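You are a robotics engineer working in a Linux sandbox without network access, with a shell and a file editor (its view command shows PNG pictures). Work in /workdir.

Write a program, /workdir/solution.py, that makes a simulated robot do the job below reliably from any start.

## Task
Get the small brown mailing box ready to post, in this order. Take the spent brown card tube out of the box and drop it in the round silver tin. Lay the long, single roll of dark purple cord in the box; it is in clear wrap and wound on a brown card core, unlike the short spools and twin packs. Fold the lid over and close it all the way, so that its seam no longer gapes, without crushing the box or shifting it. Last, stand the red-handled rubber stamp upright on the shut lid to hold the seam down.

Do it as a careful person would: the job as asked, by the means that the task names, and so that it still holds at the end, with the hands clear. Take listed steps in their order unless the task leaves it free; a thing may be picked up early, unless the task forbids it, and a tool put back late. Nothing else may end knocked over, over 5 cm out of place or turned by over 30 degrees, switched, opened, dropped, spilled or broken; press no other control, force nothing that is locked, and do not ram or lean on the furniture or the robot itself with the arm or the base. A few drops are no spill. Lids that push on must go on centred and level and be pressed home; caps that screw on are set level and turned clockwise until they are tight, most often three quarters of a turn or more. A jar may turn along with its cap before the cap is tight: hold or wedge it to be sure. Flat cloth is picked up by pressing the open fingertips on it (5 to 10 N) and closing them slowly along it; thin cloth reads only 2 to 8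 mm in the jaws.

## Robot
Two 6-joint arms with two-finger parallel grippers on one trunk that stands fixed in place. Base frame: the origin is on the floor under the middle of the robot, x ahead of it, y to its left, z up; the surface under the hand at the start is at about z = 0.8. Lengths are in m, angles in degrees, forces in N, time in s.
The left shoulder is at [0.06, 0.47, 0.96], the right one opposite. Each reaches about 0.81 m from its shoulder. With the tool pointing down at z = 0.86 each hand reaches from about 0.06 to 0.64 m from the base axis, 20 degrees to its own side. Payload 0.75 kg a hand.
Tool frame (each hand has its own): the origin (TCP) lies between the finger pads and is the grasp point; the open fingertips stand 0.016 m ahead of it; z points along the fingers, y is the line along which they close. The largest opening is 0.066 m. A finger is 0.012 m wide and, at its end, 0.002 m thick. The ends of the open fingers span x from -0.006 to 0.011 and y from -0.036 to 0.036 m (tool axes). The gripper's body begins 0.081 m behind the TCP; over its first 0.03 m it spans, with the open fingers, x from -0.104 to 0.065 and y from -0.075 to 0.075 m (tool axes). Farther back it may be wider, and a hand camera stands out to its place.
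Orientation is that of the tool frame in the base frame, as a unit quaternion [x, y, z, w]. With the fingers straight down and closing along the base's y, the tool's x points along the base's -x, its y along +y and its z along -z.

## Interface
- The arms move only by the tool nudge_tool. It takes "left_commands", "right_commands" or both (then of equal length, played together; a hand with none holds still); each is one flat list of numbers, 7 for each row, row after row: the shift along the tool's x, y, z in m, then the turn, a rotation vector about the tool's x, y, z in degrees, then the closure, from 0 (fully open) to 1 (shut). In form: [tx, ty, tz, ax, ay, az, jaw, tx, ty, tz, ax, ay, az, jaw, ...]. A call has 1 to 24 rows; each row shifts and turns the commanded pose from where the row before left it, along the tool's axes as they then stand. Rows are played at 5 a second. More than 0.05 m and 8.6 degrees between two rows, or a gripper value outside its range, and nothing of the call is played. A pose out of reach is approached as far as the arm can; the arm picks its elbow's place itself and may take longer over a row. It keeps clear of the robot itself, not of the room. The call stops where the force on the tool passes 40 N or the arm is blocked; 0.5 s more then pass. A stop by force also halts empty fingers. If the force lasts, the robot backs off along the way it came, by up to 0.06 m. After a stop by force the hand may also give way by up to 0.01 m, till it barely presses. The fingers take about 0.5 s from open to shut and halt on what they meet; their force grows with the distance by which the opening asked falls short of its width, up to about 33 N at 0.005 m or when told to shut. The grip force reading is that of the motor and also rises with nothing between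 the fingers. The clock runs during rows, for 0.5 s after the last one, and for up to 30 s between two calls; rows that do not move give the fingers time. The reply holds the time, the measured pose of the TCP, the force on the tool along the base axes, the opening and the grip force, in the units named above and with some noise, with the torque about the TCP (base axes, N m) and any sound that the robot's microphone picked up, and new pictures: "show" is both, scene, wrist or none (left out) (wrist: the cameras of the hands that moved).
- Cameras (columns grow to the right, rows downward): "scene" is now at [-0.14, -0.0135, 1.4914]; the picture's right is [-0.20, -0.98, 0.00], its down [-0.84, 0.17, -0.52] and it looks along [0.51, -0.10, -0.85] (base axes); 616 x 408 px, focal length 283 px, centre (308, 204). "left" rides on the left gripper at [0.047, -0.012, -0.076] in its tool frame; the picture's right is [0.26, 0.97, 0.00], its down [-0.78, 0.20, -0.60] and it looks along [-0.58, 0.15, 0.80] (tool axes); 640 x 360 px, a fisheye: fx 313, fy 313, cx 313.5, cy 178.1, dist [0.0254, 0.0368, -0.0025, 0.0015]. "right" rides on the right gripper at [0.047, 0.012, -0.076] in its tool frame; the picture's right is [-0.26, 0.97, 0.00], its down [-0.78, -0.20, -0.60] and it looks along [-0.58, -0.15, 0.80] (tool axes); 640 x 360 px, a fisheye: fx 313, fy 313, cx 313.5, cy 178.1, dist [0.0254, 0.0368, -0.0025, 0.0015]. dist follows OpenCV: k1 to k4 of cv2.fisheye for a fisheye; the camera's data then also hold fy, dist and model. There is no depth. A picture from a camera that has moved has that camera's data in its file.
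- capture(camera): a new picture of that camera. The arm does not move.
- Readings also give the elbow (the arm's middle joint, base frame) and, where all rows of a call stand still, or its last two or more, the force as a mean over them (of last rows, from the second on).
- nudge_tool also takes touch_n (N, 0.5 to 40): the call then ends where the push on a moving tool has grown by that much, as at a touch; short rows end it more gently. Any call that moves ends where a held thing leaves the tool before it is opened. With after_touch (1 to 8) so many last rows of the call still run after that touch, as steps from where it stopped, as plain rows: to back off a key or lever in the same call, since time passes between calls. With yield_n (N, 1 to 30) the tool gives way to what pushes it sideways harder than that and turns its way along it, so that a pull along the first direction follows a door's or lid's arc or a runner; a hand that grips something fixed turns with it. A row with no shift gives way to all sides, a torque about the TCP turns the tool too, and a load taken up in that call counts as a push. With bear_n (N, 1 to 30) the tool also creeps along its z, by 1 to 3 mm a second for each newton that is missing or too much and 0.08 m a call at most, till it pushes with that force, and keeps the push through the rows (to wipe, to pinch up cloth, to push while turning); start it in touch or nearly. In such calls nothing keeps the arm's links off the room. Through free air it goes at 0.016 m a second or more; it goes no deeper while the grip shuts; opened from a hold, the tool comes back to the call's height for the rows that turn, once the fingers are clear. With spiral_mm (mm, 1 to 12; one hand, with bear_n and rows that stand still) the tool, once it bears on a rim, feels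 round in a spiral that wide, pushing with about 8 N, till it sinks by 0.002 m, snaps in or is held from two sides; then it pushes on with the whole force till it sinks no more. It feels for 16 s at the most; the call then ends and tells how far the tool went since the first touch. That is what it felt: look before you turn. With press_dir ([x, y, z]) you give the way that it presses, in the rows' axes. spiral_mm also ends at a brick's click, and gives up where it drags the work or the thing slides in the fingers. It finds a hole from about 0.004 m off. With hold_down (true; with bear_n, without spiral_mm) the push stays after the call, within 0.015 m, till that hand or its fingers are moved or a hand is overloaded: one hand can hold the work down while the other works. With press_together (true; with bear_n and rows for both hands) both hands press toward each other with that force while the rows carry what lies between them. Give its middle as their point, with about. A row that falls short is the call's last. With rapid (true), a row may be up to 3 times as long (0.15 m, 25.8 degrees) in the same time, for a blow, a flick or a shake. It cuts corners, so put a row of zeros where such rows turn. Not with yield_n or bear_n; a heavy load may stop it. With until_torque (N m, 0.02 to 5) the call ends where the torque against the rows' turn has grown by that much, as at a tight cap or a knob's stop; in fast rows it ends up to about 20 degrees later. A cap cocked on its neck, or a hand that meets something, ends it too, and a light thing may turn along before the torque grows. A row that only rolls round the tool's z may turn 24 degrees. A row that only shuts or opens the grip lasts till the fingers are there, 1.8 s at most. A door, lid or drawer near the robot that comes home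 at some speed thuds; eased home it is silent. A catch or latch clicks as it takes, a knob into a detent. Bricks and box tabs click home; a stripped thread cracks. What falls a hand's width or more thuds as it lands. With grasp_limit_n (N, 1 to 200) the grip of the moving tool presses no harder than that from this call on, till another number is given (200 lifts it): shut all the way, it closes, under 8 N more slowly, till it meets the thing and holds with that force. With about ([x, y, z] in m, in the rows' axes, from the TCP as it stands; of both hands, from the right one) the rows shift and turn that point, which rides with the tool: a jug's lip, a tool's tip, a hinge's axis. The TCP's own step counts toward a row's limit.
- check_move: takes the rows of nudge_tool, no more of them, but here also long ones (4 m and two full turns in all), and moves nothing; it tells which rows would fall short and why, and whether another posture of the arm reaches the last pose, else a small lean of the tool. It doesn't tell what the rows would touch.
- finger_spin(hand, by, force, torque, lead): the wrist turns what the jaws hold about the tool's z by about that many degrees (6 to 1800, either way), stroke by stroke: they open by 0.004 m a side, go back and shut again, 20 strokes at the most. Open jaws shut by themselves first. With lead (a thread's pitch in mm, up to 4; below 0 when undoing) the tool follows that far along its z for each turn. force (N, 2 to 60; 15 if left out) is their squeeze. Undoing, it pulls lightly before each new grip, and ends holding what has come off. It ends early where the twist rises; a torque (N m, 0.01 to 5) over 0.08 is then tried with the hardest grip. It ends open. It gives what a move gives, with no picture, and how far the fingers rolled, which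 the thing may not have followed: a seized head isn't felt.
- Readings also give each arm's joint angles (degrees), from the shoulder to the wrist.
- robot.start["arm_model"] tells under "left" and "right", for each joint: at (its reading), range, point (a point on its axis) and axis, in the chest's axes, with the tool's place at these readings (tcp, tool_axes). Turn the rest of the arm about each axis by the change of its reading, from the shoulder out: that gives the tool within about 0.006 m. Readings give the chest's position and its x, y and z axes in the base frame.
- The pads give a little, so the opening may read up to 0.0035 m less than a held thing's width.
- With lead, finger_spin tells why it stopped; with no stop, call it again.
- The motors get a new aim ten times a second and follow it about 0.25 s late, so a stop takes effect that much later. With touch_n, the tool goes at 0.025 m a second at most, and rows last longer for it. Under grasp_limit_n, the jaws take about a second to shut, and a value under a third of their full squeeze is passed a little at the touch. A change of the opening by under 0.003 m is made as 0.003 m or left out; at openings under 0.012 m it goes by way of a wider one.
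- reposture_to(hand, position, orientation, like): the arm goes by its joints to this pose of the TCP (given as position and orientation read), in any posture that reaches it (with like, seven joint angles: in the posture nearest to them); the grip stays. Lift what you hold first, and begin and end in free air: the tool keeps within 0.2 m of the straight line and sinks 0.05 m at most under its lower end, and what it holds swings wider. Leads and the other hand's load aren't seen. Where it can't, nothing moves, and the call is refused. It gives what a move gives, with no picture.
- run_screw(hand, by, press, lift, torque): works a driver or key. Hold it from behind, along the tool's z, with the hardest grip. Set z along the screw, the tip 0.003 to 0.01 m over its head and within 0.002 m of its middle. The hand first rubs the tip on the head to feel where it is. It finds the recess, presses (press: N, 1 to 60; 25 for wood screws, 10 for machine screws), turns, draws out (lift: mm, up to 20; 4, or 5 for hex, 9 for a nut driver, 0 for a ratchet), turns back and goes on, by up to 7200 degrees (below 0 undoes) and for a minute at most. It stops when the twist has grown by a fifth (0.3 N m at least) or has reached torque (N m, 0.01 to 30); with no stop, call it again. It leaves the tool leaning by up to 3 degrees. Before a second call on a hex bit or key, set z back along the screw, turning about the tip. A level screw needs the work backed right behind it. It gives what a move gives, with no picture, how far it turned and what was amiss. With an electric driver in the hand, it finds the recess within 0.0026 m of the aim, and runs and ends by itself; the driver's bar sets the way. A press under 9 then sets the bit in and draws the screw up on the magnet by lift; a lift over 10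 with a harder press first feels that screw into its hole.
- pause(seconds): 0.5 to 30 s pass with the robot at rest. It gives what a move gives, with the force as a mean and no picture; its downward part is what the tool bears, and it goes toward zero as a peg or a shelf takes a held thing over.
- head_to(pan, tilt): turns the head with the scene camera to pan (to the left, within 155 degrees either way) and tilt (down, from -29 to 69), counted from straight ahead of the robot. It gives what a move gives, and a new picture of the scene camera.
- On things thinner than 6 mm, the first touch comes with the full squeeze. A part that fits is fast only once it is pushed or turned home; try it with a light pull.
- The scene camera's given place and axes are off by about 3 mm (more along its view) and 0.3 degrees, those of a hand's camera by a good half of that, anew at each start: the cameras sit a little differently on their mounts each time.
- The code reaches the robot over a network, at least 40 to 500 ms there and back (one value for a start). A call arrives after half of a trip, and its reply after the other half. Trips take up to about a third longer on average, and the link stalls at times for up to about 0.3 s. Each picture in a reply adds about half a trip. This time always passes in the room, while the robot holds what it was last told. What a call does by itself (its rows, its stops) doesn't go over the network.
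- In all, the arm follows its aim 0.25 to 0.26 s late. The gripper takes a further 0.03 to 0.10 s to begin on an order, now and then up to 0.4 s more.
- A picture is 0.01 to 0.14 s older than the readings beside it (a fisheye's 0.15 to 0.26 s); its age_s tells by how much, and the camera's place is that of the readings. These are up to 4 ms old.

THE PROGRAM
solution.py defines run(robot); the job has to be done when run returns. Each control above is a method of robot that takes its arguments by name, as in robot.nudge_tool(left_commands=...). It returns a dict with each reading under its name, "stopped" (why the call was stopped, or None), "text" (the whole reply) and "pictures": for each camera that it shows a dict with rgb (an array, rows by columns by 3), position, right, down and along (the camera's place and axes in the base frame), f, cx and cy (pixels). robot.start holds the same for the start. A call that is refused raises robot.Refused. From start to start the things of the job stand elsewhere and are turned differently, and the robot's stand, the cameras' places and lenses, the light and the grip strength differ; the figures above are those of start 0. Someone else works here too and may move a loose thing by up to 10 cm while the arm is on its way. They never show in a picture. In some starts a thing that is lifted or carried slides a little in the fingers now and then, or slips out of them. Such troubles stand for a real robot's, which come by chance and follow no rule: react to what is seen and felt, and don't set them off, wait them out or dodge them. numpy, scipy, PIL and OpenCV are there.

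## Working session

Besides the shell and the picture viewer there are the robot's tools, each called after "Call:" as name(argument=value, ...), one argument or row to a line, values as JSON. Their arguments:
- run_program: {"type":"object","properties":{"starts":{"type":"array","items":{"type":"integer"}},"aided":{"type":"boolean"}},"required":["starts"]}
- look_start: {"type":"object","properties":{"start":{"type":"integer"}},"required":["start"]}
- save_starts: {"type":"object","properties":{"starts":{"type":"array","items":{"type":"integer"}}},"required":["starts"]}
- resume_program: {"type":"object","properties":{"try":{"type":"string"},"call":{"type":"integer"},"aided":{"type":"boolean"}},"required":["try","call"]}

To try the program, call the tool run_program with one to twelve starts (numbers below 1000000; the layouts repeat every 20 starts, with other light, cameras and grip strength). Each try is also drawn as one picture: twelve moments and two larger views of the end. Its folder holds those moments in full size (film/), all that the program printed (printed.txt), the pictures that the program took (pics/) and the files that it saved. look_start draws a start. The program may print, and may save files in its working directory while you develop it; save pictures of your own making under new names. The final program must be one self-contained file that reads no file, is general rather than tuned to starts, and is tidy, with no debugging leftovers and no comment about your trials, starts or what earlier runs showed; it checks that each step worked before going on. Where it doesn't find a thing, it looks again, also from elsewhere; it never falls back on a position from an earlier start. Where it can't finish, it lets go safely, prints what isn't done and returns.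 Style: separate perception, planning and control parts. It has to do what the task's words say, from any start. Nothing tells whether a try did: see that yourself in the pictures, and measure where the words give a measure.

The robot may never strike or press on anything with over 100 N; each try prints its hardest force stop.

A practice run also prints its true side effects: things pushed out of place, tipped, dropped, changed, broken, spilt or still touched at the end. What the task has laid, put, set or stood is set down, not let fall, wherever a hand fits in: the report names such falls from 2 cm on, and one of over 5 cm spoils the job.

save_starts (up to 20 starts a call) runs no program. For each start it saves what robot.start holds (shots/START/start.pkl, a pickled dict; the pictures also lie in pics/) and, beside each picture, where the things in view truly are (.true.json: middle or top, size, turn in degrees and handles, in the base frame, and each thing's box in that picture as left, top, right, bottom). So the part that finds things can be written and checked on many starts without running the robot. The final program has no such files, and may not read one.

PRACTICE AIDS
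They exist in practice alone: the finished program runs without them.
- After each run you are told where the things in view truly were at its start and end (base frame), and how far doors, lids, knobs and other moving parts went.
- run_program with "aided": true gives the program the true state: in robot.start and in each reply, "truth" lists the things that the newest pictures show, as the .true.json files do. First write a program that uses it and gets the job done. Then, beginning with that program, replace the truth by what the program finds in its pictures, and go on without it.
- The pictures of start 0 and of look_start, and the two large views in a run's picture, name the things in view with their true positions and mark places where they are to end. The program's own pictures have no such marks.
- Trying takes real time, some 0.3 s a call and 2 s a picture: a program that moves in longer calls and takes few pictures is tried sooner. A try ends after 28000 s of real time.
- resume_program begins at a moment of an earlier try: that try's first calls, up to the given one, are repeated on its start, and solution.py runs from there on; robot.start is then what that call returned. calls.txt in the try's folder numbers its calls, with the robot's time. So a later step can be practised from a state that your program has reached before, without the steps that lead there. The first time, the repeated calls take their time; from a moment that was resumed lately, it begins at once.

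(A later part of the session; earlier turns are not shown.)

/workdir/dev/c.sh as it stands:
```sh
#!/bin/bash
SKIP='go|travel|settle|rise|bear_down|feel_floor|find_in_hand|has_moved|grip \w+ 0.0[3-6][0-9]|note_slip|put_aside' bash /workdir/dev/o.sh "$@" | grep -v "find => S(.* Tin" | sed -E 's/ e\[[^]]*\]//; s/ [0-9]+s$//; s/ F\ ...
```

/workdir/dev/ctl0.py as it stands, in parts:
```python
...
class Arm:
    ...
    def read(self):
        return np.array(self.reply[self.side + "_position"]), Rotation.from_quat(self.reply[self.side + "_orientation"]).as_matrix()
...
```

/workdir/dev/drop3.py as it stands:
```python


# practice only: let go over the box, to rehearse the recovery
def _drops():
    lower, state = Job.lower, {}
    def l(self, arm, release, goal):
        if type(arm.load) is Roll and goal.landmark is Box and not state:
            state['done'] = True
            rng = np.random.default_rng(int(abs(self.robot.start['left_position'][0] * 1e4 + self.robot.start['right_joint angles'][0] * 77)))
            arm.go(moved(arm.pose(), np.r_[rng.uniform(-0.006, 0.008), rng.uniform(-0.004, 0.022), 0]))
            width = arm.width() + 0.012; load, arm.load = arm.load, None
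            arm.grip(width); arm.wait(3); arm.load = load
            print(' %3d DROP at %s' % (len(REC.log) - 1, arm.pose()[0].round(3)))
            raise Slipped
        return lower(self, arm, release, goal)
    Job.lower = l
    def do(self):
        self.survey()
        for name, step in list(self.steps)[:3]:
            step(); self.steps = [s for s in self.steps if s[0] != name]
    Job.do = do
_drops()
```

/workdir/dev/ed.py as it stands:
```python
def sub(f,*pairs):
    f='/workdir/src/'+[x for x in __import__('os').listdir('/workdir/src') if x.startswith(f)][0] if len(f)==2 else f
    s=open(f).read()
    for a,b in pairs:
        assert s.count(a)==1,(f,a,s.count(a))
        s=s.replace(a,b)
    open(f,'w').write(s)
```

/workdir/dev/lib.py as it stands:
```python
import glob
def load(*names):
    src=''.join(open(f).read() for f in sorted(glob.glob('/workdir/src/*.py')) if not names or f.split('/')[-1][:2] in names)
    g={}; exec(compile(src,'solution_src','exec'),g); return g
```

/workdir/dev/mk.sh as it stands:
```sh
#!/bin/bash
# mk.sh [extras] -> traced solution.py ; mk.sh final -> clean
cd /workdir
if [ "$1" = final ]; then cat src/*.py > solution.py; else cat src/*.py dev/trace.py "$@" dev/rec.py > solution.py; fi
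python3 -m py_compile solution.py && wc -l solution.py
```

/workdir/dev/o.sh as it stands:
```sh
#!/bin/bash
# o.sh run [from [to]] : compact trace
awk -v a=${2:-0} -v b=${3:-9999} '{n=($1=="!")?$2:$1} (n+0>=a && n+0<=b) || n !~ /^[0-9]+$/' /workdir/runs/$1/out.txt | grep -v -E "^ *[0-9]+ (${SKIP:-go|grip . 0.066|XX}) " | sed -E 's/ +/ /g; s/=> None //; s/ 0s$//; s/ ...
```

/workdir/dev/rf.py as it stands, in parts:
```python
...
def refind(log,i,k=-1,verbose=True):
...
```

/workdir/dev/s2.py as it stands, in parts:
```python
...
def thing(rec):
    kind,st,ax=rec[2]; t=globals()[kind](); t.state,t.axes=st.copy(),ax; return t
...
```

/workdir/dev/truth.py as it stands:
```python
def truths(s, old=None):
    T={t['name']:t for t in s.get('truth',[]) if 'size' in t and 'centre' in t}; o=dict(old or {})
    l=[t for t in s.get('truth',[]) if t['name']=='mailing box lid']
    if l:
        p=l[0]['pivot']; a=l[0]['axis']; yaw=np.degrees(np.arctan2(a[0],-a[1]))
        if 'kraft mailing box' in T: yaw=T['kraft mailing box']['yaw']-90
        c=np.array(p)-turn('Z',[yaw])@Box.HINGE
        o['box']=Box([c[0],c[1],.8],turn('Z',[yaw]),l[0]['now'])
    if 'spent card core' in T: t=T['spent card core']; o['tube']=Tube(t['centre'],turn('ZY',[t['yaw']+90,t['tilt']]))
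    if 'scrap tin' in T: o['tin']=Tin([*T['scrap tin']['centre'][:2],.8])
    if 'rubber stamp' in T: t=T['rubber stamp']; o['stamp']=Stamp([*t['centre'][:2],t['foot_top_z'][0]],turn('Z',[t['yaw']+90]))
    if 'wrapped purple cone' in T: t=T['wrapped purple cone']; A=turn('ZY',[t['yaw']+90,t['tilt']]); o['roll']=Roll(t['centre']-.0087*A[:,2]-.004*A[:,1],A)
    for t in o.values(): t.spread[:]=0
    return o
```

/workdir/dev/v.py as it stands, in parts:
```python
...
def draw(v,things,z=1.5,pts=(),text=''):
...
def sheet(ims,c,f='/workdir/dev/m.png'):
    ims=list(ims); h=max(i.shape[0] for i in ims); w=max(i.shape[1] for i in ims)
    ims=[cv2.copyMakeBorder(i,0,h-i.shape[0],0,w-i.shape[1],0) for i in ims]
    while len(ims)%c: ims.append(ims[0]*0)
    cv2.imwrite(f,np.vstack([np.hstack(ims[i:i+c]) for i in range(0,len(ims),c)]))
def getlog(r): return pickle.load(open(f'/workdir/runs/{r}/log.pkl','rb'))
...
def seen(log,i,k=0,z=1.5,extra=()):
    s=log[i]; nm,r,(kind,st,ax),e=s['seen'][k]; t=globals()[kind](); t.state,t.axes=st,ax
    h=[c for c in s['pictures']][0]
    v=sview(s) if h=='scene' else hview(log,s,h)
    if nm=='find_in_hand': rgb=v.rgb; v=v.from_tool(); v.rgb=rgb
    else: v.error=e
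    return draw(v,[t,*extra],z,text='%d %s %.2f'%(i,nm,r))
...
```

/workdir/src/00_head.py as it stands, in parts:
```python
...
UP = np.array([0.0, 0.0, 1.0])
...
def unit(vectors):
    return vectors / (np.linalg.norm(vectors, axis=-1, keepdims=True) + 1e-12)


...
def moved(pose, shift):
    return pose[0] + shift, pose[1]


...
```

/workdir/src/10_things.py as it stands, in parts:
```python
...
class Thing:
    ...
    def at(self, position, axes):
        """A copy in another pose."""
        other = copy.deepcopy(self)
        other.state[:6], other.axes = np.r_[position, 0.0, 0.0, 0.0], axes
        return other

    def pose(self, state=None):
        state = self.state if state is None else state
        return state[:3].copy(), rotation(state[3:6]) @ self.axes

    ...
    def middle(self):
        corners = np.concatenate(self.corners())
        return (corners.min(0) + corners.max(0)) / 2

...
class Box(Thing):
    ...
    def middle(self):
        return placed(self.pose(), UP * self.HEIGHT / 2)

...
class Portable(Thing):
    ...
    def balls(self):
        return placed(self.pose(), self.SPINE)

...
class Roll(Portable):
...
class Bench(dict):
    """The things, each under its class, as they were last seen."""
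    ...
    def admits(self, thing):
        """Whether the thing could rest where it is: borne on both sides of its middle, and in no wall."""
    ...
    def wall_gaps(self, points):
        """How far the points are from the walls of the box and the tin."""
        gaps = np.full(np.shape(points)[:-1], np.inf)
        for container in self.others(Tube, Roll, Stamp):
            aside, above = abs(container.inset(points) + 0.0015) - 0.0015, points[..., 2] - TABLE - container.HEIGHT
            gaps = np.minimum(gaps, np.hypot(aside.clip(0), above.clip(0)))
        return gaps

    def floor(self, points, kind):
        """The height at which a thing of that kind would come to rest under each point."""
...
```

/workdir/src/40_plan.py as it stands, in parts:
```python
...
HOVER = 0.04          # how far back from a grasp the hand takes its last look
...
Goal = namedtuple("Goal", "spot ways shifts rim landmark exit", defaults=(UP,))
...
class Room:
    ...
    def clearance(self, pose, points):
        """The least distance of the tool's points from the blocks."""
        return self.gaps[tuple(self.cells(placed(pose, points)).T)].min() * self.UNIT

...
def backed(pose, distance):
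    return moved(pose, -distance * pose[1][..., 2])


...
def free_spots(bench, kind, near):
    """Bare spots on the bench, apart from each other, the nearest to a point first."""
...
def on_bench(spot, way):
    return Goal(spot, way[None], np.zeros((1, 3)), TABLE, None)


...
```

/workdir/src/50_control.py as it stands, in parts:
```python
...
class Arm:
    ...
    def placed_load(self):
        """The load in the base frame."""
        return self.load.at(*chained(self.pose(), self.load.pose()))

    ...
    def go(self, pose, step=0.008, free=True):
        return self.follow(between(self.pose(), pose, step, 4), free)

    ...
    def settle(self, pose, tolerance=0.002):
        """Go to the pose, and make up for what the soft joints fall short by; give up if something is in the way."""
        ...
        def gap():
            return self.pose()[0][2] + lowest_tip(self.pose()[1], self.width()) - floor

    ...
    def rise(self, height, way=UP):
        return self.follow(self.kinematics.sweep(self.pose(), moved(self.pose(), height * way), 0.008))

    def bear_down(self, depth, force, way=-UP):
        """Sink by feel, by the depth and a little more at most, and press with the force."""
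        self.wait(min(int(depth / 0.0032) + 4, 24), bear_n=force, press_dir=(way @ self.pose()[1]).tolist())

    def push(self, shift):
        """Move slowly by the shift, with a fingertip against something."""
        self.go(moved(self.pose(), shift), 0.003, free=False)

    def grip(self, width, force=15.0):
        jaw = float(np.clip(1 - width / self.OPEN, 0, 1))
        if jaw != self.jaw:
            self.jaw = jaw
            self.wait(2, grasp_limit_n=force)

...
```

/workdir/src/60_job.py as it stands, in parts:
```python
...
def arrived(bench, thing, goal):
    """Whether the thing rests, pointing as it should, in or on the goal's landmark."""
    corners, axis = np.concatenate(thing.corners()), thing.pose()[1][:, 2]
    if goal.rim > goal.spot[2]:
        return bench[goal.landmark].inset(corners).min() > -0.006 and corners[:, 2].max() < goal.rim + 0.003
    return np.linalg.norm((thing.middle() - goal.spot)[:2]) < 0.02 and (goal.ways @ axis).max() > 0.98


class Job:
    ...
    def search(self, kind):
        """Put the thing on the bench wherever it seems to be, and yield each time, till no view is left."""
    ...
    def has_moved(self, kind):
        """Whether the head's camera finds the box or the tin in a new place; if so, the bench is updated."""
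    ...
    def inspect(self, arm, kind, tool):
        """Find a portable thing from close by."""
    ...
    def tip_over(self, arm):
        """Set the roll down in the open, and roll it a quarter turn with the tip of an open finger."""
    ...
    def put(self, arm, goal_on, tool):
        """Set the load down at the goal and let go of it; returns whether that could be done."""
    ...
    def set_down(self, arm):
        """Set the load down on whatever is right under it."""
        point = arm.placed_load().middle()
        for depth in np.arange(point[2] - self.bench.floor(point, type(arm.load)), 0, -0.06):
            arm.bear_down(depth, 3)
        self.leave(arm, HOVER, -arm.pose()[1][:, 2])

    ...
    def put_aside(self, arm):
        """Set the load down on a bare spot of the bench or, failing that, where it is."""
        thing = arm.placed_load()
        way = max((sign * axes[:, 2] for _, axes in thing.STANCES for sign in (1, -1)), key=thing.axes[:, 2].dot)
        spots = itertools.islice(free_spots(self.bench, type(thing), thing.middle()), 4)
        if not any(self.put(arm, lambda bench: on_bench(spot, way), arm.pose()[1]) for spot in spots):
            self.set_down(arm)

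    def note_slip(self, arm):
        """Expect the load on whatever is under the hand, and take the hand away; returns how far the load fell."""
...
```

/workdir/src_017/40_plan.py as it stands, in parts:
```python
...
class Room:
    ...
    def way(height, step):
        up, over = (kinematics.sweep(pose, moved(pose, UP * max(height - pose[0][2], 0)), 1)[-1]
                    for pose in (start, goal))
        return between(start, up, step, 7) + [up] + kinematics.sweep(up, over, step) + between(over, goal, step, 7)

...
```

```bash
cd /workdir/dev; cat > e4.py <<'EOF'
from ed import sub
sub('10',
('''        balls = thing.balls()
        gaps = self.wall_gaps(balls) - thing.BALL
        borne = np.minimum(gaps, balls[:, 2] - self.floor(balls, type(thing)) - thing.BALL) < 0.01
        reach = (balls - balls.mean(0))[borne, :2] @ thing.pose()[1][:2, 2]
''','''        balls, axis = thing.balls(), thing.pose()[1][:, 2]
        gaps, further = (self.wall_gaps(balls + step * axis) - thing.BALL for step in (0, 0.002))
        propped = (gaps < 0.01) & (abs(further - gaps) > 0.0005)      # a wall that runs alongside bears nothing
        borne = propped | (balls[:, 2] - self.floor(balls, type(thing)) - thing.BALL < 0.01)
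        reach = (balls - balls.mean(0))[borne, :2] @ axis[:2]
'''))
sub('50',
('''    def bear_down(self, depth, force, way=-UP):''','''    def bear_down(self, depth, force):'''),
('''press_dir=(way @ self.pose()[1]).tolist())''','''press_dir=(-self.pose()[1][2]).tolist())'''))
sub('60',
('''        if arm.settle(backed(pose, 0.018)):
            arm.bear_down(0.007, 2, pose[1][:, 2])
''','''        if arm.settle(backed(pose, 0.022)) and arm.go(moved(pose, 0.008 * UP), 0.004, free=False):
            arm.bear_down(0.002, 2)
'''),
('''        """Set the roll down in the open, and roll it a quarter turn with the tip of an open finger."""''',
 '''        """Set the roll down in the open, and brush the seam of its wrap down with the tip of an open finger."""'''),
('''        way = max(np.outer([1, -1], unit(tool[:, 1] * [1, 1, 0])),
                  key=lambda way: room.clearance(moved(start, 0.05 * way), points) + 0.001 * way[0])
        if arm.settle(start):
            arm.push(0.048 * way + 0.005 * UP)
        arm.rise(HOVER)
        self.bench[Roll] = self.bench[Roll].at(*moved(self.bench[Roll].pose(), 0.028 * way))
''','''        stroke = max(np.outer([0.08, -0.08], unit(tool[:, 1] * [1, 1, 0])),
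                     key=lambda stroke: room.clearance(moved(start, stroke), points) - 0.01 * stroke[0])
        if arm.settle(start):
            arm.push(stroke)
        arm.rise(HOVER)
        self.bench[Roll] = self.bench[Roll].at(*moved(self.bench[Roll].pose(), stroke / 2))
'''),
('''        arm.rise(0.05)
        for container in (Box, Tin):
            self.has_moved(container)
''','''        arm.rise(0.05)
'''),
('''        misses, fallen = 0, False
        for rounds_left in reversed(range(16)):
            self.inspect(arm, kind, tool)
''','''        misses, fallen, tumbled = 0, False, False
        for tries in range(16):
            if tries and not arrived(self.bench, self.bench[kind], goal_on(self.bench)):
                for container in (Box, Tin):
                    self.has_moved(container)
            self.inspect(arm, kind, tool)
'''),
('''not (fallen and rounds_left > 4)''','''not (fallen and tries < 10)'''),
('''                misses = 0
                continue
''','''                misses, tumbled = 0, True
                continue
'''),
('''                misses, fallen, tool = 0, False, plan.release[1]
                if width < kind.ON_EDGE and rounds_left > 7:
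                    self.tip_over(arm)
''','''                on_edge = tumbled and width < kind.ON_EDGE
                misses, fallen, tumbled, tool = 0, False, False, plan.release[1]
                if on_edge:
                    self.tip_over(arm)
'''),
('''                fallen = self.note_slip(arm) > 0.02 and kind is not Tube
''','''                fallen, tumbled = self.note_slip(arm) > 0.02 and kind is not Tube, True
'''))
EOF
python3 e4.py; cd ..; bash dev/mk.sh dev/drop3.py; cat dev/rf.py | head -30
```

```text
1791 solution.py
from v import *
def refind(log,i,k=-1,verbose=True):
    s=log[i]; things,kind,centre,reach,err,spread=s['finds'][k]
    B=Bench()
    for n,st,ax in things:
        t=globals()[n](); t.state,t.axes=st.copy(),ax; B[globals()[n]]=t
    h=list(s['pictures'])[0]; v=sview(s) if h=='scene' else hview(log,s,h,err); v.spread=spread
    t0=time.time(); g=find(v,B,globals()[kind],centre,reach)
    if verbose: print(i,kind,'%.2f'%g.rating,g.thing and g.thing.middle().round(3),g.thing and g.thing.pose()[1][:,2].round(2),'%.0fs'%(time.time()-t0))
    if g.error is not None: v.error=g.error
    return v,g
if __name__=='__main__':
    log=getlog(sys.argv[1]); ims=[]
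    for i in sys.argv[2:]:
        v,g=refind(log,int(i)); ims.append(draw(v,[g.thing],1,text='%s %.2f'%(i,g.rating)))
    sheet(ims,2)
```

```bash
cd /workdir/dev; cat > ad.py <<'EOF'
from v import *
import glob
n=0
for d in sorted(glob.glob('/workdir/runs/02[0-8]_start*')):
    r=d.split('/')[-1]
    try: log=getlog(r)
    except Exception: continue
    for i,s in enumerate(log):
        fs=[x for x in s.get('seen',[]) if x[0]=='find']
        for (nm,rt,t,e),f in zip(fs,s.get('finds',[])):
            if not t or t[0] in('Box','Tin') or rt<.5: continue
            B=Bench()
            for k,st,ax in f[0]:
                x=globals()[k](); x.state,x.axes=st.copy(),ax; B[globals()[k]]=x
            th=globals()[t[0]](); th.state,th.axes=t[1],t[2]; n+=1
            if not B.admits(th): print(r,i,t[0],'%.2f'%rt,th.middle().round(3),th.pose()[1][:,2].round(2))
print(n)
EOF
python3 ad.py; python3 rf.py 028_start168 75
```

```text
026_start164 60 Roll 0.55 [0.358 0.077 0.855] [ 1.   -0.05 -0.06]
028_start168 75 Roll 0.69 [0.356 0.108 0.835] [0.11 0.88 0.47]
646
75 Roll 0.62 [0.353 0.111 0.819] [0.03 1.   0.  ] 5s
```

```bash
cd /workdir/dev; bash c.sh 026_start164 50 75; python3 - <<'EOF'
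from v import *
log=getlog('026_start164')
from rf import refind
v,g=refind(log,60)
sheet([seen(log,60,-1,1),draw(v,[g.thing],1)],2)
EOF
```

```text
 50 pick L 1 => True
! 51 stopped in row 8 (L hand): the held thing L the tool
 54 find => S(.97 Box[.3786 -.0014] yaw .1 lid 111.1)
 58 align => S(.82 Box[.3781 .0012] yaw 1.1 lid 106.3) d[-2 2 3]
 58 find => S(.36 Roll[.3926 .1011 .8152] z[.98 -.18 0]) d[-0 0 -1]
 60 find => S(.55 Roll[.3577 .0767 .8548] z[1 -.05 -.06])
 62 align => S(.75 Box[.3789 .0005] yaw .0 lid 108.3) d[-0 1 1]
 62 find => S(.83 Roll[.3915 .0877 .8194] z[1 -.04 -.03])
 62 plan_move => T(inf None None -> None Box)
 62 plan_nudge => (L ([.457 .073 .841] <-90,18,0>) [-.047 .013 0])
 63 grip L 0 at [.346 .1029 .9585] w.000
 65 align => S(.91 Roll[.3914 .0876 .8194] z[1 -.03 -.03]) d[-1 3 -1]
 70 nudge Roll => True
 74 align => S(.67 Box[.3782 .0013] yaw .4 lid 110.0) d[5 -1 -3]
 74 find => S(.89 Roll[.3764 .0916 .8152] z[1 -.08 0])
 74 plan_move => T(inf None None -> None Box)
 74 plan_nudge => (L ([.368 .082 .835] <-60,34,-24>) [.018 .031 0])
 75 grip L 0 at [.3769 .0152 .9621] w.000
The box is ready to post.
60 Roll 0.08 [0.389 0.082 0.843] [-0.7   0.02  0.71] 3s
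```

Call:
run_program(
  starts=[168,160,163,164,167,169],
  aided=true,
)

```text
start 168: the program ran to its end; ended at 209 s after 86 calls; force stops 0; side effects: none; picture: runs/029_start168/film.png
truly, at the start (base frame, m): spent card core middle [0.39, 0.1, 0.825], turned -90.0 degrees; scrap tin top [0.444, -0.169, 0.804], turned 177.0 degrees; wrapped purple cone middle [0.444, 0.276, 0.815], turned -90.0 degrees; mailing box top [0.39, 0.1, 0.804], turned 90.0 degrees; mailing box lid middle [0.318, 0.1, 0.901], turned to 110.0 degrees (shut 0.0, open 115.0); rubber stamp middle [0.266, -0.222, 0.839], turned 49.0 degrees; mailing box top top [0.314, 0.1, 0.905], turned 90.0 degrees; scrap tin middle [0.444, -0.169, 0.825], turned 177.0 degrees; kraft mailing box middle [0.39, 0.1, 0.821], turned 90.0 degrees; bench scale tare button middle [0.544, -0.155, 0.819], slid to -0.0 (shut 0.0, open 0.002); prussian blue cord spool middle [0.603, 0.218, 0.922], turned -90.0 degrees; whale-fall blue cord spool middle [0.603, 0.189, 0.922], turned -90.0 degrees; iceland blue cord spool middle [0.603, 0.248, 0.922], turned -90.0 degrees; jade blue cord spool middle [0.603, 0.159, 0.922], turned -90.0 degrees; wave blue cord spool middle [0.632, 0.218, 0.956], turned -90.0 degrees; moonlight blue cord spool middle [0.632, 0.188, 0.956], turned -90.0 degrees
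truly, at the end (base frame, m): spent card core middle [0.452, -0.164, 0.815], turned 135.0 degrees; scrap tin top [0.444, -0.169, 0.804], turned 177.0 degrees; mailing box top [0.399, 0.1, 0.804], turned 89.0 degrees; mailing box lid middle [0.408, 0.1, 0.842], turned to -0.0 degrees (shut 0.0, open 115.0); rubber stamp middle [0.266, -0.222, 0.839], turned 49.0 degrees; mailing box top top [0.414, 0.099, 0.844], turned 89.0 degrees; sponge middle [0.32, -0.5, 0.816]; spray bottle trigger middle [0.388, -0.707, 1.025], turned to -0.0 degrees (shut 0.0, open 20.0); spray bottle middle [0.42, -0.725, 0.935], turned -30.0 degrees; wrapped lilac spool middle [0.527, 0.392, 0.814], turned 174.0 degrees; wrapped coral spool middle [0.538, 0.436, 0.814], turned 72.0 degrees; red cord sample sachet middle [0.55, -0.465, 0.801], turned -86.0 degrees; green cord sample sachet middle [0.54, -0.545, 0.801], turned -96.0 degrees; wrapped ivory spool middle [0.554, 0.544, 0.814], turned 46.0 degrees; scrap tin middle [0.444, -0.169, 0.825], turned 177.0 degrees; blossom twin pack middle [0.585, 0.489, 0.814], turned -52.0 degrees
truly, parts that move: mailing box lid turns from 0 (shut) to 115 (open) degrees: 110 at the start, -0 to 111.1 on the way, -0 at the end; bench scale tare button slides from 0 (shut) to 2 (open) mm: -0 at the start, -0 to -0 on the way, -0 at the end; spray bottle trigger turns from 0 (shut) to 20 (open) degrees: -0 at the start, -0 to -0 on the way, -0 at the end
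! 78 None ['heard: thud']
Not done: stand the stamp on the lid.

start 160: the program ran to its end; ended at 281 s after 103 calls; force stops 0; side effects: mailer was pushed out of place; picture: runs/029_start160/film.png
truly, at the start (base frame, m): spent card core middle [0.39, 0.0, 0.825], turned -90.0 degrees; scrap tin top [0.449, -0.274, 0.804], turned -103.0 degrees; wrapped purple cone middle [0.444, 0.176, 0.815], turned -90.0 degrees; mailing box top [0.39, 0.0, 0.804], turned 90.0 degrees; mailing box lid middle [0.318, 0.0, 0.901], turned to 110.0 degrees (shut 0.0, open 115.0); rubber stamp middle [0.276, -0.201, 0.839], turned -111.0 degrees; mailing box top top [0.314, 0.0, 0.905], turned 90.0 degrees; kraft mailing box middle [0.39, 0.0, 0.821], turned 90.0 degrees; scrap tin middle [0.449, -0.274, 0.825], turned -103.0 degrees; bench scale tare button middle [0.544, -0.255, 0.819], slid to -0.0 (shut 0.0, open 0.002); prussian blue cord spool middle [0.603, 0.118, 0.922], turned -90.0 degrees; whale-fall blue cord spool middle [0.603, 0.089, 0.922], turned -90.0 degrees; iceland blue cord spool middle [0.603, 0.148, 0.922], turned -90.0 degrees; navy twin pack middle [0.562, -0.06, 0.814], turned -93.0 degrees; jade blue cord spool middle [0.603, 0.059, 0.922], turned -90.0 degrees; wave blue cord spool middle [0.632, 0.118, 0.956], turned -90.0 degrees
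truly, at the end (base frame, m): spent card core middle [0.442, -0.276, 0.825], turned -132.0 degrees; scrap tin top [0.449, -0.274, 0.804], turned -103.0 degrees; mailing box top [0.339, -0.018, 0.804], turned 74.0 degrees; mailing box lid middle [0.347, -0.021, 0.842], turned to -0.0 degrees (shut 0.0, open 115.0); rubber stamp middle [0.276, -0.201, 0.839], turned -111.0 degrees; mailing box top top [0.353, -0.023, 0.844], turned 74.0 degrees; sponge middle [0.32, -0.6, 0.816]; scrap tin middle [0.449, -0.274, 0.825], turned -103.0 degrees; spray bottle trigger middle [0.388, -0.807, 1.025], turned to -0.0 degrees (shut 0.0, open 20.0); empty bobbin middle [0.535, 0.545, 0.822], turned 110.0 degrees; empty bobbin middle [0.525, 0.59, 0.822], turned 70.0 degrees; wrapped ivory spool middle [0.554, 0.444, 0.814], turned 46.0 degrees; wrapped coral spool middle [0.538, 0.336, 0.814], turned 72.0 degrees; wrapped lilac spool middle [0.527, 0.292, 0.814], turned 174.0 degrees; red cord sample sachet middle [0.55, -0.565, 0.801], turned -86.0 degrees; blue cord cone middle [0.605, 0.5, 0.862], turned -90.0 degrees
truly, parts that move: mailing box lid turns from 0 (shut) to 115 (open) degrees: 110 at the start, -0 to 115 on the way, -0 at the end; bench scale tare button slides from 0 (shut) to 2 (open) mm: -0 at the start, -0 to -0 on the way, -0 at the end; spray bottle trigger turns from 0 (shut) to 20 (open) degrees: -0 at the start, -0 to -0 on the way, -0 at the end
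! 95 None ['heard: thud']
Not done: stand the stamp on the lid.

start 163: the program ran to its end; ended at 269 s after 119 calls; force stops 0; side effects: none; picture: runs/029_start163/film.png
truly, at the start (base frame, m): spent card core middle [0.39, 0.0, 0.825], turned -90.0 degrees; scrap tin top [0.453, -0.295, 0.804], turned -91.0 degrees; wrapped purple cone middle [0.444, 0.176, 0.815], turned -90.0 degrees; mailing box top [0.39, 0.0, 0.804], turned 90.0 degrees; mailing box lid middle [0.318, 0.0, 0.901], turned to 110.0 degrees (shut 0.0, open 115.0); rubber stamp middle [0.333, -0.304, 0.839], turned 86.0 degrees; mailing box top top [0.314, 0.0, 0.905], turned 90.0 degrees; scrap tin middle [0.453, -0.295, 0.825], turned -91.0 degrees; bench scale tare button middle [0.544, -0.255, 0.819], slid to -0.0 (shut 0.0, open 0.002); kraft mailing box middle [0.39, 0.0, 0.821], turned 90.0 degrees; prussian blue cord spool middle [0.603, 0.118, 0.922], turned -90.0 degrees; whale-fall blue cord spool middle [0.603, 0.089, 0.922], turned -90.0 degrees; iceland blue cord spool middle [0.603, 0.148, 0.922], turned -90.0 degrees; bench scale middle [0.63, -0.2, 0.809], turned -90.0 degrees; jade blue cord spool middle [0.603, 0.059, 0.922], turned -90.0 degrees; navy twin pack middle [0.562, -0.06, 0.814], turned -93.0 degrees
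truly, at the end (base frame, m): spent card core middle [0.442, -0.287, 0.825], turned 150.0 degrees; scrap tin top [0.453, -0.294, 0.804], turned -90.0 degrees; wrapped purple cone middle [0.388, -0.007, 0.818], turned 180.0 degrees; mailing box top [0.392, 0.004, 0.804], turned 90.0 degrees; mailing box lid middle [0.401, 0.004, 0.842], turned to -0.0 degrees (shut 0.0, open 115.0); rubber stamp middle [0.333, -0.304, 0.839], turned 86.0 degrees; mailing box top top [0.407, 0.004, 0.844], turned 90.0 degrees; sponge middle [0.32, -0.6, 0.816]; scrap tin middle [0.453, -0.294, 0.825], turned -90.0 degrees; empty bobbin middle [0.525, 0.59, 0.822], turned 70.0 degrees; wrapped ivory spool middle [0.554, 0.443, 0.814], turned 46.0 degrees; wrapped coral spool middle [0.538, 0.336, 0.814], turned 72.0 degrees; wrapped lilac spool middle [0.527, 0.291, 0.814], turned 174.0 degrees; red cord sample sachet middle [0.55, -0.565, 0.801], turned -86.0 degrees; blue cord cone middle [0.605, 0.5, 0.862], turned -90.0 degrees; blossom twin pack middle [0.585, 0.389, 0.814], turned -52.0 degrees
truly, parts that move: mailing box lid turns from 0 (shut) to 115 (open) degrees: 110 at the start, -0 to 110.6 on the way, -0 at the end; bench scale tare button slides from 0 (shut) to 2 (open) mm: -0 at the start, -0 to -0 on the way, -0 at the end; spray bottle trigger turns from 0 (shut) to 20 (open) degrees: -0 at the start, -0 to -0 on the way, -0 at the end; printer power switch turns from -12 (shut) to 12 (open) degrees: -12 at the start, -12 to -12 on the way, -12 at the end
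! 91 stopped in row 3 (left hand): the held thing left the tool; the commanded pose is now the measured one []
Not done: stand the stamp on the lid.

start 164: the program ran to its end; ended at 254 s after 91 calls; force stops 0; side effects: none; picture: runs/029_start164/film.png
truly, at the start (base frame, m): spent card core middle [0.39, 0.0, 0.825], turned -90.0 degrees; scrap tin top [0.445, -0.243, 0.804], turned 166.0 degrees; wrapped purple cone middle [0.444, 0.176, 0.815], turned -90.0 degrees; mailing box top [0.39, 0.0, 0.804], turned 90.0 degrees; mailing box lid middle [0.318, 0.0, 0.901], turned to 110.0 degrees (shut 0.0, open 115.0); rubber stamp middle [0.368, -0.342, 0.839], turned -89.0 degrees; mailing box top top [0.314, 0.0, 0.905], turned 90.0 degrees; kraft mailing box middle [0.39, 0.0, 0.821], turned 90.0 degrees; scrap tin middle [0.445, -0.243, 0.825], turned 166.0 degrees; bench scale tare button middle [0.544, -0.255, 0.819], slid to -0.0 (shut 0.0, open 0.002); jade blue cord spool middle [0.603, 0.059, 0.922], turned -90.0 degrees; whale-fall blue cord spool middle [0.603, 0.089, 0.922], turned -90.0 degrees; prussian blue cord spool middle [0.603, 0.118, 0.922], turned -90.0 degrees; iceland blue cord spool middle [0.603, 0.148, 0.922], turned -90.0 degrees; kraft sample tray middle [0.62, 0.08, 0.944], turned -90.0 degrees; moonlight blue cord spool middle [0.632, 0.088, 0.956], turned -90.0 degrees
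truly, at the end (base frame, m): spent card core middle [0.438, -0.246, 0.825], turned 164.0 degrees; scrap tin top [0.445, -0.243, 0.804], turned 166.0 degrees; mailing box top [0.4, 0.001, 0.804], turned 87.0 degrees; mailing box lid middle [0.409, 0.001, 0.842], turned to -0.0 degrees (shut 0.0, open 115.0); rubber stamp middle [0.368, -0.342, 0.839], turned -89.0 degrees; mailing box top top [0.415, 0.0, 0.844], turned 87.0 degrees; sponge middle [0.32, -0.6, 0.816]; scrap tin middle [0.445, -0.243, 0.825], turned 166.0 degrees; spray bottle trigger middle [0.388, -0.807, 1.025], turned to -0.0 degrees (shut 0.0, open 20.0); wrapped ivory spool middle [0.554, 0.443, 0.814], turned 46.0 degrees; wrapped coral spool middle [0.538, 0.336, 0.814], turned 72.0 degrees; wrapped lilac spool middle [0.527, 0.291, 0.814], turned 174.0 degrees; red cord sample sachet middle [0.55, -0.565, 0.801], turned -86.0 degrees; blue cord cone middle [0.605, 0.5, 0.862], turned -90.0 degrees; blossom twin pack middle [0.585, 0.389, 0.814], turned -52.0 degrees; green cord sample sachet middle [0.54, -0.645, 0.801], turned -96.0 degrees
truly, parts that move: mailing box lid turns from 0 (shut) to 115 (open) degrees: 110 at the start, -0 to 111.3 on the way, -0 at the end; bench scale tare button slides from 0 (shut) to 2 (open) mm: -0 at the start, -0 to -0 on the way, -0 at the end; spray bottle trigger turns from 0 (shut) to 20 (open) degrees: -0 at the start, -0 to -0 on the way, -0 at the end
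Not done: stand the stamp on the lid.

start 167: the program ran to its end; ended at 222 s after 83 calls; force stops 0; side effects: none; picture: runs/029_start167/film.png
truly, at the start (base frame, m): spent card core middle [0.39, 0.0, 0.825], turned -90.0 degrees; scrap tin top [0.407, -0.234, 0.804], turned 25.0 degrees; wrapped purple cone middle [0.444, 0.176, 0.815], turned -90.0 degrees; mailing box top [0.39, 0.0, 0.804], turned 90.0 degrees; mailing box lid middle [0.318, 0.0, 0.901], turned to 110.0 degrees (shut 0.0, open 115.0); rubber stamp middle [0.313, -0.305, 0.839], turned 134.0 degrees; mailing box top top [0.314, 0.0, 0.905], turned 90.0 degrees; scrap tin middle [0.407, -0.234, 0.825], turned 25.0 degrees; kraft mailing box middle [0.39, 0.0, 0.821], turned 90.0 degrees; bench scale tare button middle [0.544, -0.255, 0.819], slid to -0.0 (shut 0.0, open 0.002); whale-fall blue cord spool middle [0.603, 0.089, 0.922], turned -90.0 degrees; prussian blue cord spool middle [0.603, 0.118, 0.922], turned -90.0 degrees; jade blue cord spool middle [0.603, 0.059, 0.922], turned -90.0 degrees; iceland blue cord spool middle [0.603, 0.148, 0.922], turned -90.0 degrees; navy twin pack middle [0.562, -0.06, 0.814], turned -93.0 degrees; kraft sample tray middle [0.62, 0.08, 0.944], turned -90.0 degrees
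truly, at the end (base frame, m): spent card core middle [0.403, -0.235, 0.825], turned 179.0 degrees; scrap tin top [0.407, -0.234, 0.804], turned 25.0 degrees; mailing box top [0.403, 0.001, 0.804], turned 87.0 degrees; mailing box lid middle [0.412, 0.001, 0.842], turned to -0.0 degrees (shut 0.0, open 115.0); rubber stamp middle [0.313, -0.305, 0.839], turned 134.0 degrees; mailing box top top [0.418, 0.0, 0.844], turned 87.0 degrees; sponge middle [0.32, -0.6, 0.816]; scrap tin middle [0.407, -0.234, 0.825], turned 25.0 degrees; spray bottle trigger middle [0.388, -0.807, 1.025], turned to -0.0 degrees (shut 0.0, open 20.0); wrapped ivory spool middle [0.554, 0.444, 0.814], turned 46.0 degrees; wrapped coral spool middle [0.538, 0.336, 0.814], turned 72.0 degrees; wrapped lilac spool middle [0.527, 0.292, 0.814], turned 174.0 degrees; blue cord cone middle [0.605, 0.5, 0.862], turned -90.0 degrees; red cord sample sachet middle [0.55, -0.565, 0.801], turned -86.0 degrees; blossom twin pack middle [0.585, 0.389, 0.814], turned -52.0 degrees; green cord sample sachet middle [0.54, -0.645, 0.801], turned -96.0 degrees
truly, parts that move: mailing box lid turns from 0 (shut) to 115 (open) degrees: 110 at the start, -0 to 114.3 on the way, -0 at the end; bench scale tare button slides from 0 (shut) to 2 (open) mm: -0 at the start, -0 to -0 on the way, -0 at the end; spray bottle trigger turns from 0 (shut) to 20 (open) degrees: -0 at the start, -0 to -0 on the way, -0 at the end
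Not done: stand the stamp on the lid.

start 169: the program ran to its end; ended at 263 s after 86 calls; force stops 0; side effects: none; picture: runs/029_start169/film.png
truly, at the start (base frame, m): spent card core middle [0.39, 0.1, 0.825], turned -90.0 degrees; scrap tin top [0.448, -0.101, 0.804], turned 16.0 degrees; wrapped purple cone middle [0.444, 0.276, 0.815], turned -90.0 degrees; mailing box top [0.39, 0.1, 0.804], turned 90.0 degrees; mailing box lid middle [0.318, 0.1, 0.901], turned to 110.0 degrees (shut 0.0, open 115.0); rubber stamp middle [0.288, -0.133, 0.839], turned 130.0 degrees; mailing box top top [0.314, 0.1, 0.905], turned 90.0 degrees; kraft mailing box middle [0.39, 0.1, 0.821], turned 90.0 degrees; scrap tin middle [0.448, -0.101, 0.825], turned 16.0 degrees; jade blue cord spool middle [0.603, 0.159, 0.922], turned -90.0 degrees; whale-fall blue cord spool middle [0.603, 0.189, 0.922], turned -90.0 degrees; prussian blue cord spool middle [0.603, 0.218, 0.922], turned -90.0 degrees; iceland blue cord spool middle [0.603, 0.248, 0.922], turned -90.0 degrees; kraft sample tray middle [0.62, 0.18, 0.944], turned -90.0 degrees; moonlight blue cord spool middle [0.632, 0.188, 0.956], turned -90.0 degrees; wave blue cord spool middle [0.632, 0.218, 0.956], turned -90.0 degrees
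truly, at the end (base frame, m): spent card core middle [0.441, -0.107, 0.825], turned -140.0 degrees; scrap tin top [0.448, -0.101, 0.804], turned 16.0 degrees; mailing box top [0.388, 0.099, 0.804], turned 90.0 degrees; mailing box lid middle [0.397, 0.099, 0.842], turned to -0.0 degrees (shut 0.0, open 115.0); rubber stamp middle [0.288, -0.133, 0.839], turned 130.0 degrees; mailing box top top [0.403, 0.099, 0.844], turned 90.0 degrees; sponge middle [0.32, -0.5, 0.816]; spray bottle trigger middle [0.388, -0.707, 1.025], turned to -0.0 degrees (shut 0.0, open 20.0); spray bottle middle [0.42, -0.725, 0.935], turned -30.0 degrees; wrapped lilac spool middle [0.527, 0.391, 0.814], turned 174.0 degrees; wrapped coral spool middle [0.538, 0.436, 0.814], turned 72.0 degrees; red cord sample sachet middle [0.55, -0.465, 0.801], turned -86.0 degrees; green cord sample sachet middle [0.54, -0.545, 0.801], turned -96.0 degrees; wrapped ivory spool middle [0.554, 0.543, 0.814], turned 46.0 degrees; blossom twin pack middle [0.585, 0.489, 0.814], turned -52.0 degrees; yellow cord sample sachet middle [0.55, -0.625, 0.801], turned -81.0 degrees
truly, parts that move: mailing box lid turns from 0 (shut) to 115 (open) degrees: 110 at the start, -0 to 110.3 on the way, -0 at the end; bench scale tare button slides from 0 (shut) to 2 (open) mm: -0 at the start, -0 to -0 on the way, -0 at the end; spray bottle trigger turns from 0 (shut) to 20 (open) degrees: -0 at the start, -0 to -0 on the way, -0 at the end
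! 53 None ['heard: thud']
! 78 None ['heard: thud']
Not done: stand the stamp on the lid.
```

```bash
cd /workdir/dev; cat > bx.py <<'EOF'
from v import *
for r in sys.argv[1:]:
    log=getlog(r); last=None; out=[]
    for i,s in enumerate(log):
        for t in s.get('truth',[]):
            if t['name']=='kraft mailing box':
                c=np.r_[np.array(t['centre'])*1e3,t['yaw']]
                if last is None or abs(c-last).max()>1.5: out.append('%d:%s'%(i,c.round().astype(int).tolist())); last=c
    print(r,' '.join(out))
EOF
python3 bx.py 029_start160 029_start167 029_start164 029_start168 028_start161 028_start166; cd ..; SKIP='find_in_hand|has_moved' bash dev/o.sh 029_start160 48 80 | sed -E 's/ e\[[^]]*\]//; s/ s\[.*//'
```

```text
029_start160 0:[390, 0, 821, 90] 73:[391, 2, 821, 91] 77:[399, 3, 821, 92] 82:[346, -18, 821, 76] 83:[339, -19, 821, 74]
029_start167 0:[390, 0, 821, 90] 61:[395, 1, 821, 88] 65:[399, 1, 821, 87] 73:[403, 1, 821, 87]
029_start164 0:[390, 0, 821, 90] 61:[392, 0, 821, 89] 65:[399, 2, 821, 87]
029_start168 0:[390, 100, 821, 90] 63:[392, 100, 821, 89] 68:[398, 100, 821, 89]
028_start161 0:[390, 0, 821, 90] 61:[392, 0, 821, 89] 62:[397, 1, 821, 88] 71:[399, 3, 821, 88]
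028_start166 0:[390, 0, 821, 90] 60:[394, 0, 821, 88] 64:[397, 0, 821, 87]
 48 go L ([.426 .17 .847] <2,18,0>) .006 => True at [.4253 .1705 .8458] w.066 F[-11 9 2]
 48 settle L ([.426 .17 .847] <2,18,0>) => True at [.4253 .1705 .8458] w.066 F[-11 9 2]
 49 go L ([.434 .17 .831] <2,18,0>) => True at [.4335 .1695 .8306] w.066 F[-10 10 3]
 50 bear_down L .024 3 at [.4364 .1672 .8217] w.065 F[-6 4 9]
 50 feel_floor L .800 => True at [.4364 .1672 .8186] w.065 F[-6 4 9]
 51 grip L 0 28.000 at [.4371 .1658 .8183] w.043 F[-8 7 4]
 52 rise L .025 => True at [.4389 .1655 .8425] w.041 F[-2 1 -10]
 52 pick L Roll ([.434 .17 .823] <2,18,0>) 0 => .043
 53 travel L ([.44 .167 .842] <-87,19,-8>)
 54 travel L ([.412 -.003 .886] <-87,19,-8>)
 55 align => S(.00 Box[.3964 -.0022] yaw .3 lid 111.8) d[2 -0 1]
 56 find => S(.83 Box[.3967 -.0025] yaw .3 lid 112.3) 1s
 57 go L ([.423 .008 .886] <-87,18,-8>) => True at [.4237 .0077 .8872] w.041 F[14 -15 -3]
 58 grip L .053 at [.4235 .008 .8876] w.053 F[20 -22 -1]
 59 DROP at [.424 .008 .888]
 60 rise L .050 => True at [.4238 .0094 .9399] w.053 F[-2 2 -9]
 60 note_slip L => .065
 61 find => S(.87 Box[.3961 -.0022] yaw .3 lid 112.2) 1s
 62 find => S(.90 Tin[.4554 -.2764 .7999] z[0 0 1])
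 63 travel L ([.41 .061 .949] <-90,2,0>)
 64 grip L .066 at [.4084 .0611 .9497] w.066 F[20 -21 3]
 65 align => S(.88 Box[.3962 -.0017] yaw .3 lid 113.8) d[1 -0 3]
 65 find => S(.77 Roll[.3772 -.0105 .8191] z[-.24 .97 0]) d[-0 -0 -0] 6s
 65 plan_lift => T(18.8 R ([.392 -.011 .825] <-76,-30,-8>) -> ([.392 -.011 .825] <-76,-30,-8>) Box)
 66 grip R .054 at [.2183 -.4512 1.0443] w.054 F[0 0 0]
 67 travel L ([.22 .45 1.05] <0,0,0>)
 68 travel R ([.402 -.028 .86] <-76,-30,-8>)
 68 settle R ([.402 -.028 .86] <-76,-30,-8>) .004 => True at [.4009 -.0286 .8633] w.054 F[-15 -15 1]
 69 align => S(.98 Roll[.3772 -.0101 .8191] z[-.24 .97 0]) d[2 -6 1]
 70 go R ([.398 -.022 .847] <-76,-30,-8>) .006 => True at [.396 -.0215 .8463] w.054 F[-2 -3 4]
 71 go R ([.398 -.022 .847] <-76,-30,-8>) .006 => True at [.3978 -.0199 .8465] w.054 F[9 9 3]
 71 settle R ([.398 -.022 .847] <-76,-30,-8>) => True at [.3978 -.0199 .8465] w.054 F[9 9 3]
 72 go R ([.392 -.011 .833] <-76,-30,-8>) => True at [.3931 -.0098 .8361] w.054 F[-16 -17 3]
 73 bear_down R .025 3 at [.3953 -.0065 .8347] w.054 F[-11 -11 7]
 73 feel_floor R .804 => True at [.3953 -.0065 .8223] w.054 F[-11 -11 7]
 74 grip R 0 28.000 at [.3947 -.0066 .8194] w.031 F[-6 -7 7]
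 75 rise R .025 => True at [.3947 -.0061 .8401] w.031 F[-2 -2 -9]
 75 pick R Roll ([.392 -.011 .825] <-76,-30,-8>) 0 => .031
 75 put R <-76,-31,-8> => False
 75 put R <-76,-31,-8> => False
 75 put R <-76,-31,-8> => False
 75 put R <-76,-31,-8> => False
 76 bear_down R .045 3 at [.4011 .0072 .8304] w.031 F[-0 -0 9]
 77 grip R .050 at [.4011 .0068 .8284] w.050 F[-10 -9 6]
 78 rise R .040 [.21 -.502 .839] => True at [.4083 -.0139 .8574] w.050 F[17 17 -5]
 78 set_down R
 78 put_aside R 1s
 79 grip R .066 at [.4078 -.0152 .8576] w.066 F[18 18 -4]
 80 go R ([.408 -.015 .846] <-73,-32,-3>) .006 => True at [.4069 -.0154 .8437] w.066 F[4 4 5]
Not done: stand the stamp on the lid.
```

```bash
cd /workdir; python3 - <<'EOF'
import glob,re,numpy as np
G={}
for f in sorted(glob.glob('runs/02[3-9]_start*/out.txt')):
    L=open(f).read().splitlines()
    for a,b in zip(L,L[1:]):
        if 'feel_floor' in b and 'bear_down' in a:
            z=[float(re.search(r' at \[([^\]]*)\]',x).group(1).split()[2]) for x in (a,b)]
            fl=re.search(r'feel_floor \w+ (\S+) => (\w+)',b)
            G.setdefault(fl.group(1),[]).append((round((z[0]-z[1])*1e3) if fl.group(2)=='True' else 99,f[5:17]))
for k,v in G.items():
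    print(k,len(v),sorted(x for x,_ in v)); print([x for x in v if x[0]>7])
EOF
```

```text
0.800 90 [1, 1, 1, 1, 1, 1, 1, 1, 1, 2, 2, 2, 2, 2, 2, 2, 2, 2, 2, 2, 2, 2, 2, 3, 3, 3, 3, 3, 3, 3, 3, 3, 3, 3, 3, 3, 3, 3, 3, 3, 3, 3, 3, 3, 3, 3, 3, 3, 3, 3, 3, 3, 4, 4, 4, 4, 4, 4, 4, 4, 4, 4, 4, 4, 4, 4, 4, 4, 4, 4, 4, 4, 4, 5, 5, 5, 5, 5, 5, 5, 5, 5, 5, 5, 6, 6, 6, 6, 6, 7]
[]
0.804 14 [0, 0, 0, 0, 1, 2, 3, 4, 4, 4, 7, 9, 12, 14]
[(14, '028_start168'), (12, '029_start160'), (9, '029_start168')]
```

```bash
cd /workdir/dev; cat > e5.py <<'EOF'
from ed import sub
sub('50',('''        if gap() > 0.016:''','''        if gap() > 0.011:'''))
sub('40',('''def on_bench(spot, way):
    return Goal(spot, way[None], np''','''def on_bench(spot, ways):
    return Goal(spot, ways, np'''),
('''on_bench(spot, axes[:, 2]))''','''on_bench(spot, axes[None, :, 2]))'''))
sub('60',
('''        self.put_aside(arm)
        arm.grip(arm.OPEN)
''','''        if not self.put_aside(arm):
            return
        arm.grip(arm.OPEN)
'''),
('''TABLE + 1.9 * Roll.RADIUS''','''TABLE + 2.3 * Roll.RADIUS'''),
('''        if arm.settle(start):
            arm.push(stroke)''','''        if room.clearance(moved(start, stroke), points) > 0.005 and arm.settle(start):
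            arm.push(stroke)'''),
('''        """Set the load down on a bare spot of the bench or, failing that, where it is."""
        thing = arm.placed_load()
        way = max((sign * axes[:, 2] for _, axes in thing.STANCES for sign in (1, -1)), key=thing.axes[:, 2].dot)
        spots = itertools.islice(free_spots(self.bench, type(thing), thing.middle()), 4)
        if not any(self.put(arm, lambda bench: on_bench(spot, way), arm.pose()[1]) for spot in spots):
            self.set_down(arm)
''','''        """Set the load down on a bare spot of the bench; returns False if it had to be set down where it was."""
        thing = arm.placed_load()
        ways = np.array([sign * axes[:, 2] for _, axes in thing.STANCES for sign in (1, -1)])
        tilts = abs(ways[:, 2] - thing.axes[2, 2])
        for spot in itertools.islice(free_spots(self.bench, type(thing), thing.middle()), 4):
            if self.put(arm, lambda bench: on_bench(spot, ways[tilts < tilts.min() + 0.01]), arm.pose()[1]):
                return True
        self.set_down(arm)
        return False
'''))
EOF
python3 e5.py; cd ..; bash dev/mk.sh dev/drop2.py; bash dev/c.sh 029_start163 46 120 | grep -v "align => S([.0-9]* Box"
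```

```text
1805 solution.py
 46 grip L 0 28.000 at [.4351 .1703 .8187] w.044
 47 pick L 0 => .044
 51 find => S(.95 Box[.3922 .0022] yaw .6 lid 111.7)
 54 DROP at [.41 .023 .885]
 56 find => S(.96 Box[.3917 .0022] yaw .6 lid 111.4)
 60 find => S(.72 Roll[.4007 .0275 .8352] z[-.02 .93 .37])
 60 plan_move => T(11.8 L ([.401 .028 .84] <-89,2,0>) -> ([.4 .148 .833] <-89,2,0>) None)
 63 align => S(.63 Roll[.4009 .0273 .8352] z[-.01 .93 .37]) d[-2 -1 2]
 70 grip L 0 28.000 at [.4002 .0276 .8391] w.034
 71 pick L 0 => .034
 77 lower L ([.4 .148 .832] <-89,2,0>) => True
 79 put L <-89,2,0> => True
 80 find => S(.93 Box[.3934 .0061] yaw 1.2 lid 112.2)
 84 find => S(.84 Roll[.3969 .1484 .8149] z[-.03 1 0])
 84 plan_move => T(10.5 L ([.397 .15 .82] <-88,18,0>) -> ([.39 .004 .828] <-87,18,-8>) Box)
 86 align => S(.82 Roll[.3971 .1482 .8149] z[-.04 1 0]) d[-2 1 2]
 90 grip L 0 28.000 at [.3985 .1476 .8186] w.037
! 91 stopped in row 3 (L hand): the held thing L the tool
 92 pick L 0 => .037
 95 find => S(.85 Box[.3941 .0057] yaw 1.0 lid 112.1)
 99 lower L ([.39 .001 .828] <-87,18,-8>) => True
 101 put L <-87,18,-8> => True
 102 find => S(.87 Box[.3939 .0055] yaw 1.0 lid 112.6)
 106 find => S(.71 Roll[.3811 -.0086 .8191] z[.02 1 -0])
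 107 grip R 0 5 at [.2138 -.4512 1.0463] w.000
 117 find => S(.95 Box[.3955 .0052] yaw .1 lid -.7)
 118 find => S(.95 Box[.3955 .0052] yaw .2 lid -.6)
Not done: stand the stamp on the lid.
```

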